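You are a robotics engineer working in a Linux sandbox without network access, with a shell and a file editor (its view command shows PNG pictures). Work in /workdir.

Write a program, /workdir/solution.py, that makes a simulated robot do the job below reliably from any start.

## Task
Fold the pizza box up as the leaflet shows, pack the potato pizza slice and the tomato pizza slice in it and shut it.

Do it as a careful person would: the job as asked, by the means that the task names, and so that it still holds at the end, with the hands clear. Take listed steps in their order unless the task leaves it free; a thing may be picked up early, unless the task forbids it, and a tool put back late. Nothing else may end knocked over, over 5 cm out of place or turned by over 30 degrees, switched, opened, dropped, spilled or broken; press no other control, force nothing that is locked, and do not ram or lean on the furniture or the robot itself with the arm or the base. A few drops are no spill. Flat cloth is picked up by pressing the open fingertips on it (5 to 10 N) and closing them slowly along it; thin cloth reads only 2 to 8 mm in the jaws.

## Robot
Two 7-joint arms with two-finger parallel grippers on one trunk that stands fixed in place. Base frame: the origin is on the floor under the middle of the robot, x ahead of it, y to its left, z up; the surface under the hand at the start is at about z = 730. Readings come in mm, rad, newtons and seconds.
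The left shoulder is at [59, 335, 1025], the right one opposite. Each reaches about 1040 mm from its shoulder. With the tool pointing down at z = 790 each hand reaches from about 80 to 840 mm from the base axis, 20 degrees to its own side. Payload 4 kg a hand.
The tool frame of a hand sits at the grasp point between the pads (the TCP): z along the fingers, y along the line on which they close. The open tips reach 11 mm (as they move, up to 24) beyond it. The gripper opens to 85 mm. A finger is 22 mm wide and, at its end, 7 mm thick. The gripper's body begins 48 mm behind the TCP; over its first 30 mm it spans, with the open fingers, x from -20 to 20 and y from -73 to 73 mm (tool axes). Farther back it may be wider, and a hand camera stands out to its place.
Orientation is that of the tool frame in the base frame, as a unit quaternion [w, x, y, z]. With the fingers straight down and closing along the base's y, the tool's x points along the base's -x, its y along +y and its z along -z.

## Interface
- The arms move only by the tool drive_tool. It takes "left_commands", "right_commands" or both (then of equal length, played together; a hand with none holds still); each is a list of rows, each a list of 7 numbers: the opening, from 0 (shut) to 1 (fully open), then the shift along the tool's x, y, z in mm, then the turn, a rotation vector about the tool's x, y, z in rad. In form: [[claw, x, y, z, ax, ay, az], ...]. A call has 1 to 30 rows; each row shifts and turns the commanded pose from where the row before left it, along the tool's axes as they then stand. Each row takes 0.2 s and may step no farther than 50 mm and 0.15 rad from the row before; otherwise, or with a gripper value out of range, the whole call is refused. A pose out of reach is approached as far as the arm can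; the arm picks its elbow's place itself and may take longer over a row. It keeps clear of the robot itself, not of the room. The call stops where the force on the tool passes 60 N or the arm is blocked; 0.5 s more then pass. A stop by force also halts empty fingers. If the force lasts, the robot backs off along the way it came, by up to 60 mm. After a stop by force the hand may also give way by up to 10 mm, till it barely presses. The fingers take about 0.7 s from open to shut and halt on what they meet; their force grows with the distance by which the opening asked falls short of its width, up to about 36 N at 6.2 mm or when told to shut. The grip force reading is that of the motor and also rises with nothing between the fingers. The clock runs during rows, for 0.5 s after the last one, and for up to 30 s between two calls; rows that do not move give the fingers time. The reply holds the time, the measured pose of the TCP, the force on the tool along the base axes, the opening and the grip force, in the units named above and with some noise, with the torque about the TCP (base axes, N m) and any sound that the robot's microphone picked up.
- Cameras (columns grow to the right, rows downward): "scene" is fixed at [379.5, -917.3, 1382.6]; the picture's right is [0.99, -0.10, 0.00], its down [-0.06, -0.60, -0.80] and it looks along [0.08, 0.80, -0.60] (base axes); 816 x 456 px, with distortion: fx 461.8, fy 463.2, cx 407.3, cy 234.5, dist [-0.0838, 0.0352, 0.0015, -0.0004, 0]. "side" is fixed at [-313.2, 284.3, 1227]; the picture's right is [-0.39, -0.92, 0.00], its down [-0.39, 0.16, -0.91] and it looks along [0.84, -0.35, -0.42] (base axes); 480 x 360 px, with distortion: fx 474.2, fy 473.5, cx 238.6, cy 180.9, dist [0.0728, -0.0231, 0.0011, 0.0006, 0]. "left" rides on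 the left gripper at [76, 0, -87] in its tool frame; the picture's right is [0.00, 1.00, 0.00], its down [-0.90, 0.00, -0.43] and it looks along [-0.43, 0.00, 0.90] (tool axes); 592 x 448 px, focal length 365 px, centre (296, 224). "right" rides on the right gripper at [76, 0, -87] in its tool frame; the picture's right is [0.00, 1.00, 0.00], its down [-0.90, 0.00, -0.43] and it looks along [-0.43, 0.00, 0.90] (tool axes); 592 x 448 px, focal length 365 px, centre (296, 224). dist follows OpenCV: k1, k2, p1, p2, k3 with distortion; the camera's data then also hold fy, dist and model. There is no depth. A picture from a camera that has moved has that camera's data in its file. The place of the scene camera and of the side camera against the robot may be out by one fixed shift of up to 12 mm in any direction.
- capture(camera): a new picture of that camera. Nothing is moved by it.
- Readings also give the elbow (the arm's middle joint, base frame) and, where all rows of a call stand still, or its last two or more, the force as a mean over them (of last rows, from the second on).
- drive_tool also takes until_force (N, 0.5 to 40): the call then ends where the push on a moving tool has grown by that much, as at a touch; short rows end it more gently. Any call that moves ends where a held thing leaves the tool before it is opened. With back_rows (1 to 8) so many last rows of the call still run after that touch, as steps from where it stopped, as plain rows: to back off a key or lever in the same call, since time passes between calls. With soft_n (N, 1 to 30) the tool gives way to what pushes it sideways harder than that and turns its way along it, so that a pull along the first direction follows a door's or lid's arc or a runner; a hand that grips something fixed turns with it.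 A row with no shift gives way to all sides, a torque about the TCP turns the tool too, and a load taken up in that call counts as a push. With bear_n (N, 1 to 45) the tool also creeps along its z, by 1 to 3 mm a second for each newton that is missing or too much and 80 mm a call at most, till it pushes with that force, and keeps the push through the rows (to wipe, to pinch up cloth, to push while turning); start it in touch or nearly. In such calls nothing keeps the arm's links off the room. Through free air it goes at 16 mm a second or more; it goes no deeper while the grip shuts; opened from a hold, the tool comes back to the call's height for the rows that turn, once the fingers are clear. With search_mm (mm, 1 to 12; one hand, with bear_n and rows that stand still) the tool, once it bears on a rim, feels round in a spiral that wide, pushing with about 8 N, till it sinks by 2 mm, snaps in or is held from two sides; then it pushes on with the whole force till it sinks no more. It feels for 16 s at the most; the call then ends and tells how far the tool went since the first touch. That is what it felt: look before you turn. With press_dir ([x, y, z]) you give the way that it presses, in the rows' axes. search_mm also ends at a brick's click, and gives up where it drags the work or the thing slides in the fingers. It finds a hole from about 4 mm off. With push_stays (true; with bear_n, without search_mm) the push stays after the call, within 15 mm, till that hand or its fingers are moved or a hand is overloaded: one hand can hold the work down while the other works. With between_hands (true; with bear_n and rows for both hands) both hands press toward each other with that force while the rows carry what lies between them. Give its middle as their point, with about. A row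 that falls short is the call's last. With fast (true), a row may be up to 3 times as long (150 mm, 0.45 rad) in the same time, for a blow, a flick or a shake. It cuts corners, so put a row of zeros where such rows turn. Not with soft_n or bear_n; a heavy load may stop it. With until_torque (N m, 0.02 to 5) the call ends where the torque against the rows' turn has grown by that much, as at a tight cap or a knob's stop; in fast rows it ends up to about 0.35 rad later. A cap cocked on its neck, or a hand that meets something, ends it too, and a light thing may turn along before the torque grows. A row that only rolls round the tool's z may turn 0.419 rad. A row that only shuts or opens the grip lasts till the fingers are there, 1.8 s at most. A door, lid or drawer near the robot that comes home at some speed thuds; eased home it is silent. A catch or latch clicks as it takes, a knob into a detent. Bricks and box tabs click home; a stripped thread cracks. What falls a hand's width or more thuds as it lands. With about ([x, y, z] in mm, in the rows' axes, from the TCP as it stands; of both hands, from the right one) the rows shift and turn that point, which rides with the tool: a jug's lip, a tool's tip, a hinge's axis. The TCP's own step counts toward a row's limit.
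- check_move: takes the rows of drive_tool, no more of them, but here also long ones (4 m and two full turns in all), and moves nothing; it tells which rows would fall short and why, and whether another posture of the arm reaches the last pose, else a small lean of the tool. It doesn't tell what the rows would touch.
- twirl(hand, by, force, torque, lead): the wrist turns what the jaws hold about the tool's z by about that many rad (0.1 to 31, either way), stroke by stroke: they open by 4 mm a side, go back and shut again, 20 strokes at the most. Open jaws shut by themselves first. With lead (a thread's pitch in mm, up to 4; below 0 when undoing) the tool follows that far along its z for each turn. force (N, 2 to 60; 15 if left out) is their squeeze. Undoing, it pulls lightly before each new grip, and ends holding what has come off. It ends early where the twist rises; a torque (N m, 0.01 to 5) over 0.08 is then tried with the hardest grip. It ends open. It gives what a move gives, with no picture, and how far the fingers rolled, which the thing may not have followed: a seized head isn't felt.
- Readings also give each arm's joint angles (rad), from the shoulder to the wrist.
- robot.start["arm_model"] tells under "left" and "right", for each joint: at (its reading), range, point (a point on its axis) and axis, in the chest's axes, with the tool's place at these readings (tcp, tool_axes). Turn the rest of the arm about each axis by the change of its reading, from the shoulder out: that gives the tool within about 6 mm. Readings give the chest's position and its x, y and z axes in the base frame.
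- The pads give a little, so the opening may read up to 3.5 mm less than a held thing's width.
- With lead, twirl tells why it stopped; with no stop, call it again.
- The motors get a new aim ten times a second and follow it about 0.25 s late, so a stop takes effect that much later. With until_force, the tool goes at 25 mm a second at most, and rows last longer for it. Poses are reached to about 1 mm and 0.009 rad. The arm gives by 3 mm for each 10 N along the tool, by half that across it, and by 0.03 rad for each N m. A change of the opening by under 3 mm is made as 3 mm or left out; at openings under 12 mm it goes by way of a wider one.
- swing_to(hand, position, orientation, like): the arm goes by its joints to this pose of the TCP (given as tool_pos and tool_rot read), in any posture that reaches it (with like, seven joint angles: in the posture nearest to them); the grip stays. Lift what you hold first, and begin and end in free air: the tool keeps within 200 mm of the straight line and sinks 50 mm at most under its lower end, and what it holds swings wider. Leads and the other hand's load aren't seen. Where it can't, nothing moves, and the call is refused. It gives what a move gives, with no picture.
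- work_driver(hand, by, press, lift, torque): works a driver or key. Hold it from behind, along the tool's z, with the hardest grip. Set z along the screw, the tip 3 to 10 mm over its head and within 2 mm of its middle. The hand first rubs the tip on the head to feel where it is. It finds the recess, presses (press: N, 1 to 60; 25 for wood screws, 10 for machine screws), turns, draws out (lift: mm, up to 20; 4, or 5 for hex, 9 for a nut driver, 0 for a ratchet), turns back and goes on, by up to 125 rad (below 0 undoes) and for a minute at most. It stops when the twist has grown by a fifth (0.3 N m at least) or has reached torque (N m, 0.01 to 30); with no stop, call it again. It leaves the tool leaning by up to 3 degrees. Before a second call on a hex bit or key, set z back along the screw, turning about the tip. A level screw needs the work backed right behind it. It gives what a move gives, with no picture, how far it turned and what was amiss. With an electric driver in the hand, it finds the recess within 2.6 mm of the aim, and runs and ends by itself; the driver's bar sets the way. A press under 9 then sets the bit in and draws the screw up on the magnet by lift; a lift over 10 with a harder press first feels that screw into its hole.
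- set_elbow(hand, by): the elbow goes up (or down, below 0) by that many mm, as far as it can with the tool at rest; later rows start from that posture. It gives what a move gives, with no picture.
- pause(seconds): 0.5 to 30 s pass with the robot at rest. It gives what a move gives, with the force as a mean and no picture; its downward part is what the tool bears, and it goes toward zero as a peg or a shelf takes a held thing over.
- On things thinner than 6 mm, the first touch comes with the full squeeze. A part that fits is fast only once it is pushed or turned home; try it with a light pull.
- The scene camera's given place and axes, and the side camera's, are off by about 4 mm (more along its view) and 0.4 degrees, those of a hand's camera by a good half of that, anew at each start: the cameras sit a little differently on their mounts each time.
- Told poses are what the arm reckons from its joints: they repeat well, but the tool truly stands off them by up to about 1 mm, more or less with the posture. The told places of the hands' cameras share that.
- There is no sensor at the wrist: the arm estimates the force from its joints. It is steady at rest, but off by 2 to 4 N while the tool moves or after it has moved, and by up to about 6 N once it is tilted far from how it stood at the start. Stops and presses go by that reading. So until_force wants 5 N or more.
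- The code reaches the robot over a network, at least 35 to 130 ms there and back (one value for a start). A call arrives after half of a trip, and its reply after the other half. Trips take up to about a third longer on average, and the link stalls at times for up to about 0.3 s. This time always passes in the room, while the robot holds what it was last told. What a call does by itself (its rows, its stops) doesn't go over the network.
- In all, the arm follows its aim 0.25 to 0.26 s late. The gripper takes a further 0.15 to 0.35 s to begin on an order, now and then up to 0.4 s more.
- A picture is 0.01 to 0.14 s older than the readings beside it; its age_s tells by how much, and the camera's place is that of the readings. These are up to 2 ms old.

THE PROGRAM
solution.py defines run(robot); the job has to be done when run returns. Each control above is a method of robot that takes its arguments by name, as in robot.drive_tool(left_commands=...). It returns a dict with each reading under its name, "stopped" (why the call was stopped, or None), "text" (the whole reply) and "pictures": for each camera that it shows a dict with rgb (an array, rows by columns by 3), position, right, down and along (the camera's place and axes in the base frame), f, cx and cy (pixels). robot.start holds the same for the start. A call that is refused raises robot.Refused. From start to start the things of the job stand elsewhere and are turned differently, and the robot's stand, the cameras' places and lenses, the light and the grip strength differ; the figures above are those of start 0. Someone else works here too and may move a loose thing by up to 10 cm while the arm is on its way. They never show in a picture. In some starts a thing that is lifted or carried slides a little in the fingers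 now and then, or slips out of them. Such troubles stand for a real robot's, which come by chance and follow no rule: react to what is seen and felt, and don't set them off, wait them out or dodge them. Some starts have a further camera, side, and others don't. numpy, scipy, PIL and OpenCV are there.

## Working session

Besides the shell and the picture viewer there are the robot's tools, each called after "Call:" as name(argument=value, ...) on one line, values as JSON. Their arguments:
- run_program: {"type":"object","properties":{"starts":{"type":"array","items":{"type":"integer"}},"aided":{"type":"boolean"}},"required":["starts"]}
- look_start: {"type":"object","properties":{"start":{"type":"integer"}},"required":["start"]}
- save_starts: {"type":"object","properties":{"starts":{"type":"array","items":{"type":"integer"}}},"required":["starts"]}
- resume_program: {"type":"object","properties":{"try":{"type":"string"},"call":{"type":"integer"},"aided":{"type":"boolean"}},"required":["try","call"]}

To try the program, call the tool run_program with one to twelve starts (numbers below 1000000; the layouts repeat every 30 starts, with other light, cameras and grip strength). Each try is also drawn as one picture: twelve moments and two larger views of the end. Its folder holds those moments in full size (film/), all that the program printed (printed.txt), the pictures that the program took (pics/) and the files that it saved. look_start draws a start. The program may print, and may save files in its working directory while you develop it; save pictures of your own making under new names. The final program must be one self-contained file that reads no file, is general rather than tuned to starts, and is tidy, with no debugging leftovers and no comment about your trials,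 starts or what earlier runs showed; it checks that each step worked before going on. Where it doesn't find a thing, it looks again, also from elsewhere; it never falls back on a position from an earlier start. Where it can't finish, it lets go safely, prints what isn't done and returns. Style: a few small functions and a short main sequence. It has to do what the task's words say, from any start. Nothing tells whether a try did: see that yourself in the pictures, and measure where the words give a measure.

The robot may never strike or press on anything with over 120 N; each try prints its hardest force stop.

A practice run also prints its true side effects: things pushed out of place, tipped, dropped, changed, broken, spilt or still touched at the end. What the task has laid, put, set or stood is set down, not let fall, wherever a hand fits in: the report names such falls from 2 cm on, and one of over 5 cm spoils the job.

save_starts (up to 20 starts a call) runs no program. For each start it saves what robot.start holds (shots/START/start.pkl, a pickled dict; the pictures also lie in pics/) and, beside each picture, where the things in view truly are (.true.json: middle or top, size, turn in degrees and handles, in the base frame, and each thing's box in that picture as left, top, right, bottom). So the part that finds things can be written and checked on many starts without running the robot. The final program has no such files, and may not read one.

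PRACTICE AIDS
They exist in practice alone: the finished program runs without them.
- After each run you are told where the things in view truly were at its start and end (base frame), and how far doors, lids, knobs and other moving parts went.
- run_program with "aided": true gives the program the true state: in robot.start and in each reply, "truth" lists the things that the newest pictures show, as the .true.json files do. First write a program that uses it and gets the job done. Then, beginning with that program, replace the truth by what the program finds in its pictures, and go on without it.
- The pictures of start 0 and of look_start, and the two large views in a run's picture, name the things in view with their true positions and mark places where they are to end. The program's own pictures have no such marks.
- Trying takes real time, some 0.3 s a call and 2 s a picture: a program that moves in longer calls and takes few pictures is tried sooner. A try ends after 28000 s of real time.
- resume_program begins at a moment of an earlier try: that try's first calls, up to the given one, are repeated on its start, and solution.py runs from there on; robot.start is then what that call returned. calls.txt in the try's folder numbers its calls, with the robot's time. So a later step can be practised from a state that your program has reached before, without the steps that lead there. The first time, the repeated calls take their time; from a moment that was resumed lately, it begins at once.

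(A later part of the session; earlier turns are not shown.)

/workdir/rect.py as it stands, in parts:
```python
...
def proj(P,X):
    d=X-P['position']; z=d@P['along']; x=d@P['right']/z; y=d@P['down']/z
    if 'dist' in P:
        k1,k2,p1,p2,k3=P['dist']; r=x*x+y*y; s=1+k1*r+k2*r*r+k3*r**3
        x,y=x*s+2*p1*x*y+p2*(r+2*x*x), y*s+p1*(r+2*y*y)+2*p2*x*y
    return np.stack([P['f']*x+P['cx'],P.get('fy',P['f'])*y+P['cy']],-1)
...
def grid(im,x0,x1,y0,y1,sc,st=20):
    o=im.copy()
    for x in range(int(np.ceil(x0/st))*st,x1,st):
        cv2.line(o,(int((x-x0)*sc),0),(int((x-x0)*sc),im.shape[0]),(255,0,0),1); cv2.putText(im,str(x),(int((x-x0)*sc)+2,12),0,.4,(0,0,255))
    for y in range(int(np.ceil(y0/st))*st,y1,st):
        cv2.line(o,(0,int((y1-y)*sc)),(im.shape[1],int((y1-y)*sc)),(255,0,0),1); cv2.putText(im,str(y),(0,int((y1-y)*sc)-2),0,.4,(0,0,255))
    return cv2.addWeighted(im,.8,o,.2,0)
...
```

Call:
run_program(starts=[8], aided=true)

```text
start 8: the program ran to its end; ended at 16 s after 10 calls; force stops 0; side effects: none; picture: runs/012_start8/film.png
truly, at the start (base frame, mm): pizza box middle [477.0, -117.0, 731.0], turned 177.0 degrees; potato pizza slice middle [441.0, 232.0, 754.0], turned -17.0 degrees; pizza box inside top [477.0, -119.0, 733.0], turned 177.0 degrees; tomato pizza slice middle [526.0, 202.0, 754.0], turned -22.0 degrees; small serving board middle [483.0, 217.0, 736.0], turned -19.0 degrees; pizza box inner wall middle [486.0, 56.0, 731.0], turned to 0.0 degrees (shut 90.0, open 0.0); pizza box left side middle [588.0, -123.0, 731.0], turned to 0.0 degrees (shut 90.0, open 0.0); pizza box back wall middle [471.0, -234.0, 731.0], turned to -0.0 degrees (shut 90.0, open 0.0); pizza box left back ear middle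 [582.0, -239.0, 731.0], turned to 0.0 degrees (shut 90.0, open 0.0); pizza box wall top middle [484.0, 28.0, 731.0], turned to -0.0 degrees (shut 90.0, open 0.0); pizza box front wall middle [483.0, 0.0, 731.0], turned to -0.0 degrees (shut 90.0, open 0.0); pizza box right side middle [365.0, -111.0, 731.0], turned to 0.0 degrees (shut 90.0, open 0.0); pizza box left front ear middle [594.0, -5.0, 731.0], turned to -0.0 degrees (shut 90.0, open 0.0); pizza box right back ear middle [360.0, -228.0, 731.0], turned to 0.0 degrees (shut 90.0, open 0.0); pizza box lid middle [465.0, -345.0, 731.0], turned to 0.0 degrees (shut 90.0, open 0.0); pizza box right front ear middle [371.0, 6.0, 731.0], turned to -0.0 degrees (shut 90.0, open 0.0)
truly, at the end (base frame, mm): pizza box middle [477.0, -117.0, 731.0], turned 177.0 degrees; potato pizza slice middle [441.0, 232.0, 754.0], turned -17.0 degrees; pizza box inside top [477.0, -119.0, 733.0], turned 177.0 degrees; tomato pizza slice middle [526.0, 202.0, 754.0], turned -22.0 degrees; pizza box right side middle [365.0, -111.0, 731.0], turned to 0.0 degrees (shut 90.0, open 0.0); pizza box back wall middle [471.0, -234.0, 731.0], turned to -0.0 degrees (shut 90.0, open 0.0); pizza box right back ear middle [360.0, -228.0, 731.0], turned to 0.0 degrees (shut 90.0, open 0.0); pizza box front wall middle [483.0, 0.0, 731.0], turned to -0.0 degrees (shut 90.0, open 0.0); pizza box left side middle [588.0, -123.0, 731.0], turned to 0.0 degrees (shut 90.0, open 0.0); pizza box right front ear middle [371.0, 6.0, 731.0], turned to -0.0 degrees (shut 90.0, open 0.0); pizza box left back ear middle [582.0, -239.0, 731.0], turned to 0.0 degrees (shut 90.0, open 0.0); pizza box wall top middle [484.0, 28.0, 731.0], turned to -0.0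 degrees (shut 90.0, open 0.0); pizza box lid middle [465.0, -345.0, 731.0], turned to 0.0 degrees (shut 90.0, open 0.0); pizza box right lid wing middle [364.0, -343.0, 731.0], turned to 0.0 degrees (shut 90.0, open 0.0); pizza box inner wall middle [486.0, 56.0, 731.0], turned to 0.0 degrees (shut 90.0, open 0.0); pizza box left front ear middle [594.0, -5.0, 731.0], turned to -0.0 degrees (shut 90.0, open 0.0)
truly, parts that move: pizza box inner wall turns from 90 (shut) to 0 (open) degrees: 0 at the start, 0 to 0 on the way, 0 at the end; pizza box left side turns from 90 (shut) to 0 (open) degrees: 0 at the start, 0 to 0 on the way, 0 at the end; pizza box back wall turns from 90 (shut) to 0 (open) degrees: -0 at the start, -0 to -0 on the way, -0 at the end; pizza box left back ear turns from 90 (shut) to 0 (open) degrees: 0 at the start, 0 to 0 on the way, 0 at the end; pizza box wall top turns from 90 (shut) to 0 (open) degrees: -0 at the start, -0 to -0 on the way, -0 at the end; pizza box front wall turns from 90 (shut) to 0 (open) degrees: -0 at the start, -0 to -0 on the way, -0 at the end; pizza box right side turns from 90 (shut) to 0 (open) degrees: 0 at the start, 0 to 0 on the way, 0 at the end; pizza box left front ear turns from 90 (shut) to 0 (open) degrees: -0 at the start, -0 to -0 on the way, -0 at the end
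```

```bash
cd /workdir; d=$(ls -d runs/* | tail -1); cut -c1-200 $d/log.txt; cat > t.py <<'E'
import sys,pickle,numpy as np,cv2
from rect import *
d=sys.argv[1]; o=[]
for n,(b,sc) in {'h0':((-110,110,-40,280),2),'h1':((-110,110,-40,280),2),'h2':((-110,110,-40,280),2),'h3':((-50,50,-30,98),5),'h4':((-50,50,-30,98),5)}.items():
    P=pickle.load(open(f'{d}/{n}.pkl','rb'))
    u,v=np.meshgrid(np.arange(b[0],b[1],1/sc),np.arange(b[3],b[2],-1/sc))
    m=proj(P,np.stack([450-u,u*0-200,950+v],-1)).astype(np.float32)
    im=cv2.remap(P['rgb'],m[...,0],m[...,1],cv2.INTER_CUBIC)[...,::-1].copy()
    im=(255*(im/255.)**0.6).astype(np.uint8)
    o.append(grid(im,*b,sc,20 if sc==2 else 10))
cv2.imwrite('v/m.png',np.hstack(o[:3])); cv2.imwrite('v/m2.png',np.hstack(o[3:]))
E
python3 t.py $d
```

```text
[5.0]  L tip[ 450.2    9.5 1003.4] e[ 0.2  0.2 -0. ] F[ 1.7  5.9 -1.6] w85.0 g0.1 R tip[ 450.3 -200.2  926.4] e[ 0.3 -0.2 -0.1] F[-0.6  0.   0.7] w0.0 g19.3 |  box=[ 477. -117.  731.] yaw=177 tilt=0
  snap left h0  box=[ 477. -117.  731.] yaw=177 tilt=0 real 7
[8.0]  R tip[ 449.7 -200.1  926.2] e[-0.2 -0.1 -0.3] F[-0.2 -0.5  1.3] w0.0 g20.1 |  box=[ 477. -117.  731.] yaw=177 tilt=0
  snap left h1  box=[ 477. -117.  731.] yaw=177 tilt=0 real 11
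[10.6]  R tip[ 449.8 -199.8  939.2] e[-0.2  0.2 -0.2] F[-0.1 -0.5  1.4] w84.6 g0.1 |  box=[ 477. -117.  731.] yaw=177 tilt=0
  snap left h2  box=[ 477. -117.  731.] yaw=177 tilt=0 real 15
[12.5]  L tip[ 450.4 -141.4  938.6] e[ 0.4 -0.6  0.2] F[ 0.8  5.6 -0.1] w85.0 g0.0 R tip[ 450.1 -199.9  926.4] e[ 0.2  0.1 -0.1] F[ 0.6 -0.9  1.1] w0.0 g29.2 |  box=[ 477. -117.  731.] yaw=177 tilt=0
  snap left h3  box=[ 477. -117.  731.] yaw=177 tilt=0 real 18
[15.6]  R tip[ 450.2 -199.7  926.4] e[ 0.1  0.3 -0.1] F[-1.3 -0.8  1.4] w0.0 g28.5 |  box=[ 477. -117.  731.] yaw=177 tilt=0
  snap left h4  box=[ 477. -117.  731.] yaw=177 tilt=0 real 23
```

View /workdir/v/m.png

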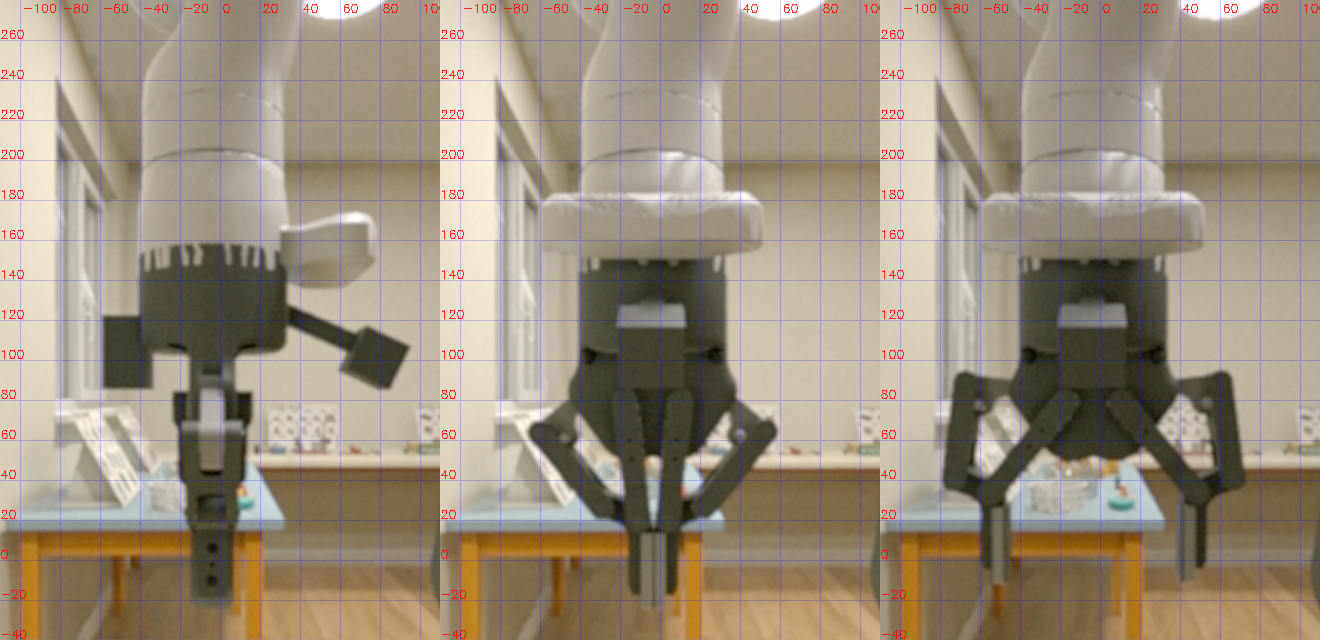

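View /workdir/v/m2.png

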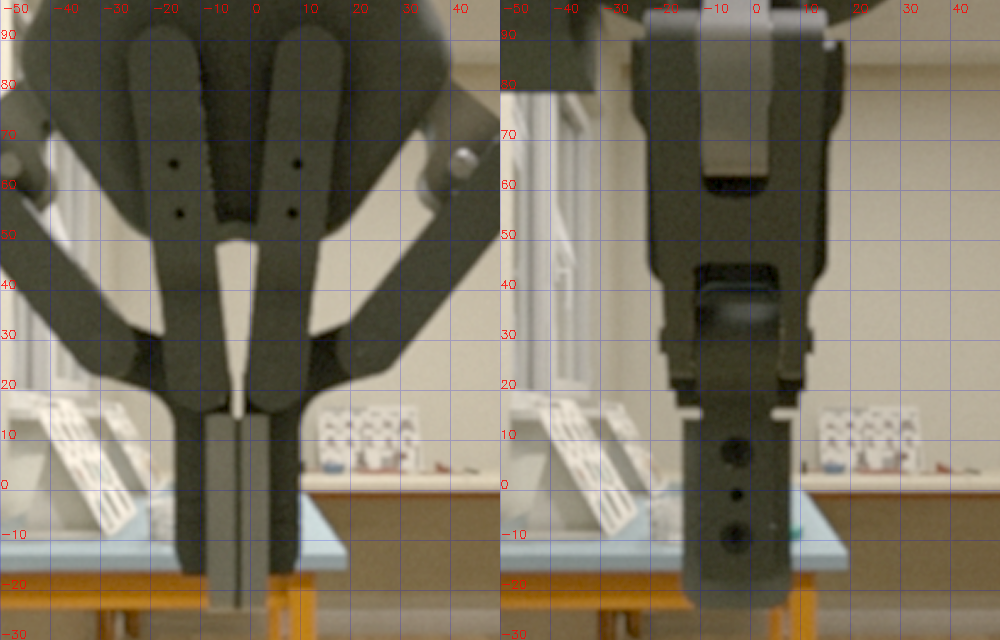

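```bash
cd /workdir && ls && cat lib1.py && cat main1.py && ls runs
```

```text
lib0.py
lib1.py
main0.py
main1.py
mont.py
pics
rect.py
runs
shots
solution.py
start0
t.py
truth.py
v
import numpy as np, cv2, pickle, time
from scipy.spatial.transform import Rotation as Rot
np.set_printoptions(suppress=True,linewidth=200,precision=2)
A=lambda *a: np.array(a[0] if len(a)==1 else a,float)
rad=np.radians
X,Y,Z=np.eye(3)
def unit(v):
    v=A(v); return v/np.linalg.norm(v)
def quat(R):
    q=Rot.from_matrix(R).as_quat(); return [float(q[3]),float(q[0]),float(q[1]),float(q[2])]
def mat(q): return Rot.from_quat([q[1],q[2],q[3],q[0]]).as_matrix()
def rv(v): return Rot.from_rotvec(v).as_matrix()
def rot(ax,deg): return rv(A(ax)*rad(deg))
def frame(z,y):
    z=unit(z); y=A(y); y=unit(y-z*(y@z)); return np.column_stack([np.cross(y,z),y,z])
def framex(z,x): return frame(z,np.cross(z,x))
CAMP=A([76,0,-87.]); CAMA=unit([-0.4312,0,0.9023])
def cam_pose(pos,along,right):
    Rc=frame(along,right); Rt=Rc@frame(CAMA,[0,1,0]).T
    return A(pos)-Rt@CAMP,Rt
def ext(w): return np.sqrt(57.5**2-(w/2-5.7)**2)-33.7
SHORT={'left side':'LS','right side':'RS','left front ear':'LFE','right front ear':'RFE','left back ear':'LBE','right back ear':'RBE','front wall':'FW','wall top':'WT','inner wall':'IW','back wall':'BW','lid':'LID','left lid wing':'LW','right lid wing':'RW','lid flap':'FL'}
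LOG=open('log.txt','w')
def say(*a): print(*a,file=LOG,flush=True)
class Bot:
    def __init__(s,robot):
        s.r=robot; s.last=robot.start; s.g={h:min(1,robot.start[h+'_grip_width']/85) for h in('left','right')}
        s.cmd={h:s.pose(h) for h in s.g}; s.T={}; s.upd(robot.start); s.c=A(0,0,0); s.B=np.eye(3); s.t0=time.time(); s.saved={}; s.resumed=robot.start['clock']>0.01
        if s.resumed:
            import glob
            for f in sorted(glob.glob('/workdir/runs/*/state.pkl'))[::-1]:
                d=pickle.load(open(f,'rb'))
                if s.key() in d: s.cmd,s.g,s.c,s.B,T=d[s.key()]; s.T={**T,**s.T}; say('resumed from',f); break
            else: say('NO STATE',s.key(),glob.glob('/workdir/*')[:3])
    def key(s): return (round(s.last['clock'],1),*s.last['left_tool_pos'],*s.last['right_tool_pos'])
    def save(s):
        s.saved[s.key()]=(dict(s.cmd),dict(s.g),s.c,s.B,dict(s.T)); pickle.dump(s.saved,open('state.pkl','wb'))
    def upd(s,r):
        s.last={**s.last,**r}
        for t in r.get('truth') or []: s.T[t['name']]=t
    def setbox(s):
        t=s.T['pizza box']; s.c=A(t['centre'][0],t['centre'][1],730); s.B=rot(Z,t['yaw'])
    def pose(s,h): return A(s.last[h+'_tool_pos']),mat(s.last[h+'_tool_rot'])
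    def tip(s,h):
        p,R=s.pose(h); return s.B.T@(p+R[:,2]*ext(s.last[h+'_grip_width'])-s.c)
    def W(s,tip,R,w=0,off=(0,0,0)):
        "box-frame fingertip pose -> waypoint"
        R=s.B@R
        return (s.c+s.B@A(tip)-R@(A(off)+Z*ext(w)),R,w/85)
    def rows(s,h,way,step=40,turn=0.14):
        p,R=s.cmd[h]; out=[]; g0=s.g[h]
        for w in way:
            p1=A(w[0]); R1=R if w[1] is None else w[1]; g=g0 if len(w)<3 or w[2] is None else w[2]
            st=w[3] if len(w)>3 else step
            r=Rot.from_matrix(R.T@R1).as_rotvec()
            n=max(1,int(np.ceil(max(np.linalg.norm(p1-p)/st,np.linalg.norm(r)/turn))))
            d=(p1-p)/n
            for i in range(n):
                out.append([float(g),*map(float,R.T@d),*map(float,r/n)]); R=R@rv(r/n)
            p=p1; g0=g
        s.g[h]=g0; s.cmd[h]=(p,R)
        return out
    def state(s):
        o=''
        for t in s.last.get('truth') or []:
            n=t['name'].replace('pizza box ','')
            if n in SHORT and abs(t['now'])>0.45: o+=f" {SHORT[n]}={t['now']:.1f}"
            if n=='pizza box': o=f" box={s.B.T@(A(t['centre'])-s.c)} yaw={t['yaw']:.0f} tilt={t['tilt']}"+o
        return o
    def log(s,hs,tag=''):
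        o=f"[{s.last['clock']:.1f}] {tag}"
        for h in hs:
            p,R=s.pose(h)
            o+=f" {h[0].upper()} tip{s.tip(h).round(1)} e{(s.B.T@(p-s.cmd[h][0])).round(1)} F{(s.B.T@A(s.last[h+'_contact_force'])).round(1)} w{s.last[h+'_grip_width']} g{s.last[h+'_gripper_force']}"
        extra=[l for l in s.last['text'].split('\n') if not l.startswith(('clock','left_','right_','chest','left joints','right joints'))]
        say(o,'|',s.state(),*[e.replace('the force on the tool changed by as much as was asked','touch').split('; the commanded')[0] for e in extra])
    def go(s,h,way,step=40,tag='',**kw):
        s.both({h:way},step,tag,**kw); return s.last
    def both(s,ways,step=40,tag='',**kw):
        rows={h:s.rows(h,w,step) for h,w in ways.items()}
        n=max(map(len,rows.values()))
        for h in rows: rows[h]+=[[s.g[h],0,0,0,0,0,0]]*(n-len(rows[h]))
        for i in range(0,n,30):
            s.upd(s.r.drive_tool(**{h+'_commands':rows[h][i:i+30] for h in rows},**kw))
            if s.last['stopped']: break
        s.log(ways,tag)
        if s.last['stopped'] or 'bear_n' in kw or 'soft_n' in kw:
            for h in ways: s.cmd[h]=s.pose(h)
        s.save()
    def rel(s,h,d,step=40,tag='',**kw):
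        p,R=s.cmd[h]; return s.go(h,[(p+s.B@A(d),R)],step,tag,**kw)
    def snap(s,cam,name=None):
        r=s.r.capture(camera=cam); s.upd(r); P=r['pictures'][cam]
        if name:
            cv2.imwrite(name+'.png',P['rgb'][...,::-1]); pickle.dump(P,open(name+'.pkl','wb'))
        say('  snap',cam,name,s.state(),f'real {time.time()-s.t0:.0f}')
        s.save(); return P
DOWN=framex(-Z,X)   # box frame: tool x along box x
def run(robot):
    b=Bot(robot)
    pr=A(450,-200,950)
    D=framex(-Z,-X)
    p,R=cam_pose([450,130,1030],-Y,-X)
    b.both({'left':[(A(450,250,1050),None),(p,R)],'right':[(pr,D,0)]})
    b.snap('left','h0')
    b.go('right',[(pr,rot(Z,-90)@D,0)]); b.snap('left','h1')
    b.go('right',[(pr,rot(Z,-90)@D,1)]*6); b.snap('left','h2')
    p,R=cam_pose([450,-20,965],-Y,-X)
    b.both({'left':[(p,R)],'right':[(pr,rot(Z,-90)@D,0.0)]*6}); b.snap('left','h3')
    b.go('right',[(pr,D,0)]); b.snap('left','h4')
003_start0
004_start8
005_start8
006_start8
007_start8
008_start8
009_start8
010_start8
011_start8
012_start8
```

```bash
cd /workdir && cat mont.py rect.py truth.py && ls runs/003_start0 runs/003_start0/pics runs/012* && cat shots/8/*.true.json | head -c 5000; ls shots/8 shots/8/pics
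```

```text
import sys,glob,os
from PIL import Image,ImageDraw
# mont.py RUN cols name[:x0,y0,x1,y1[:scale]] ...
d=sorted(glob.glob('runs/*'))[-1] if sys.argv[1]=='.' else glob.glob(f'runs/{sys.argv[1]}*')[0]
cols=int(sys.argv[2]); ims=[]
for a in sys.argv[3:]:
    p=a.split(':')
    for f in sorted(glob.glob(f'{d}/{p[0]}.png')):
        im=Image.open(f).convert('RGB')
        if len(p)>1 and p[1]: im=im.crop(tuple(map(int,p[1].split(','))))
        if len(p)>2: s=float(p[2]); im=im.resize((int(im.width*s),int(im.height*s)),Image.LANCZOS)
        ImageDraw.Draw(im).text((3,3),os.path.basename(f)[:-4],fill=(255,255,0)); ims.append(im)
w=max(i.width for i in ims); h=max(i.height for i in ims)
W=Image.new('RGB',(w*min(cols,len(ims)),h*((len(ims)+cols-1)//cols)))
for k,i in enumerate(ims): W.paste(i,(k%cols*w,k//cols*h))
W.save('v/m.png'); print(W.size)
import numpy as np, cv2, pickle
def proj(P,X):
    d=X-P['position']; z=d@P['along']; x=d@P['right']/z; y=d@P['down']/z
    if 'dist' in P:
        k1,k2,p1,p2,k3=P['dist']; r=x*x+y*y; s=1+k1*r+k2*r*r+k3*r**3
        x,y=x*s+2*p1*x*y+p2*(r+2*x*x), y*s+p1*(r+2*y*y)+2*p2*x*y
    return np.stack([P['f']*x+P['cx'],P.get('fy',P['f'])*y+P['cy']],-1)
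def rect(P,c,yaw,x0,x1,y0,y1,sc,z=733):
    u,v=np.meshgrid(np.arange(x0,x1,1/sc),np.arange(y1,y0,-1/sc))
    a=np.radians(yaw)
    X=np.stack([c[0]+u*np.cos(a)-v*np.sin(a),c[1]+u*np.sin(a)+v*np.cos(a),u*0+z],-1)
    m=proj(P,X).astype(np.float32)
    im=cv2.remap(P['rgb'],m[...,0],m[...,1],cv2.INTER_CUBIC)[...,::-1].copy()
    return im
def grid(im,x0,x1,y0,y1,sc,st=20):
    o=im.copy()
    for x in range(int(np.ceil(x0/st))*st,x1,st):
        cv2.line(o,(int((x-x0)*sc),0),(int((x-x0)*sc),im.shape[0]),(255,0,0),1); cv2.putText(im,str(x),(int((x-x0)*sc)+2,12),0,.4,(0,0,255))
    for y in range(int(np.ceil(y0/st))*st,y1,st):
        cv2.line(o,(0,int((y1-y)*sc)),(im.shape[1],int((y1-y)*sc)),(255,0,0),1); cv2.putText(im,str(y),(0,int((y1-y)*sc)-2),0,.4,(0,0,255))
    return cv2.addWeighted(im,.8,o,.2,0)
if __name__=='__main__':
    for i,b in [(1,(-150,150,-220,20)),(2,(-150,150,70,380))]:
        P=pickle.load(open(f'runs/003_start0/blank{i}.pkl','rb'))
        cv2.imwrite(f'v/r{i}.png',grid(rect(P,(398.4,-179.4),-148.7,*b,4),*b,4))
import json,glob,pickle,numpy as np
def truth(s):
    T={}
    for f in sorted(glob.glob(f'shots/{s}/pics/*.true.json')):
        for t in json.load(open(f))['things']:
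            T.setdefault(t['name'],t)
    return T
if __name__=='__main__':
    names=set()
    for s in range(30):
        T=truth(s); names|=set(T)
        d=pickle.load(open(f'shots/{s}/start.pkl','rb'))
        def f(n):
            t=T.get(n)
            return f"{t['centre'][0]:.0f},{t['centre'][1]:.0f},{t['centre'][2]:.0f} y{t['yaw']:.0f} {t['size']}" if t else None
        print(s,'box',f('pizza box'),'| pot',f('potato pizza slice'),'| tom',f('tomato pizza slice'),'| leaf',f('pizza box leaflet'), '| board', f('small serving board'), d['left_tool_pos'],d['right_tool_pos'],d['chest position'])
    print(names)
    # box frame
    for s in (0,1,5):
        T=truth(s); b=T['pizza box']; c=np.array(b['centre']); a=np.radians(b['yaw'])
        R=np.array([[np.cos(a),np.sin(a),0],[-np.sin(a),np.cos(a),0],[0,0,1]])
        print(s)
        for n,t in T.items():
            if 'pivot' in t: print(' ',n,'c',(R@(np.array(t['centre'])-c)).round(0),'piv',(R@(np.array(t['pivot'])-c)).round(0),'ax',(R@t['axis']).round(1),t['shut_open'],[(R@(np.array(h)-c)).round(0) for h in t.get('handles',[])])
runs/003_start0:
blank0.pkl
blank0.png
blank1.pkl
blank1.png
blank2.pkl
blank2.png
calls.txt
film
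film.png
leaf0.pkl
leaf0.png
leaf1.pkl
leaf1.png
leaf10.pkl
leaf10.png
leaf2.pkl
leaf2.png
leaf3.pkl
leaf3.png
leaf4.pkl
leaf4.png
leaf5.pkl
leaf5.png
leaf6.pkl
leaf6.png
leaf7.pkl
leaf7.png
leaf8.pkl
leaf8.png
leaf9.pkl
leaf9.png
pics
printed.txt
solution.py

runs/003_start0/pics:
000_left.json
000_left.png
000_right.json
000_right.png
000_scene.json
000_scene.png
000_side.json
000_side.png
002_right.json
002_right.png
004_right.json
004_right.png
007_right.json
007_right.png
009_right.json
009_right.png
012_right.json
012_right.png
014_right.json
014_right.png
016_right.json
016_right.png
019_right.json
019_right.png
021_right.json
021_right.png
023_right.json
023_right.png
025_right.json
025_right.png
028_right.json
028_right.png
030_right.json
030_right.png
032_right.json
032_right.png

runs/012_start8:
calls.txt
film
film.png
h0.pkl
h0.png
h1.pkl
h1.png
h2.pkl
h2.png
h3.pkl
h3.png
h4.pkl
h4.png
log.txt
pics
printed.txt
solution.py
state.pkl
shots/8:
pics
start.pkl

shots/8/pics:
000_left.json
000_left.png
000_left.true.json
000_right.json
000_right.png
000_right.true.json
000_scene.json
000_scene.png
000_scene.true.json
000_side.json
000_side.png
000_side.true.jsoncat: 'shots/8/*.true.json': No such file or directory
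```

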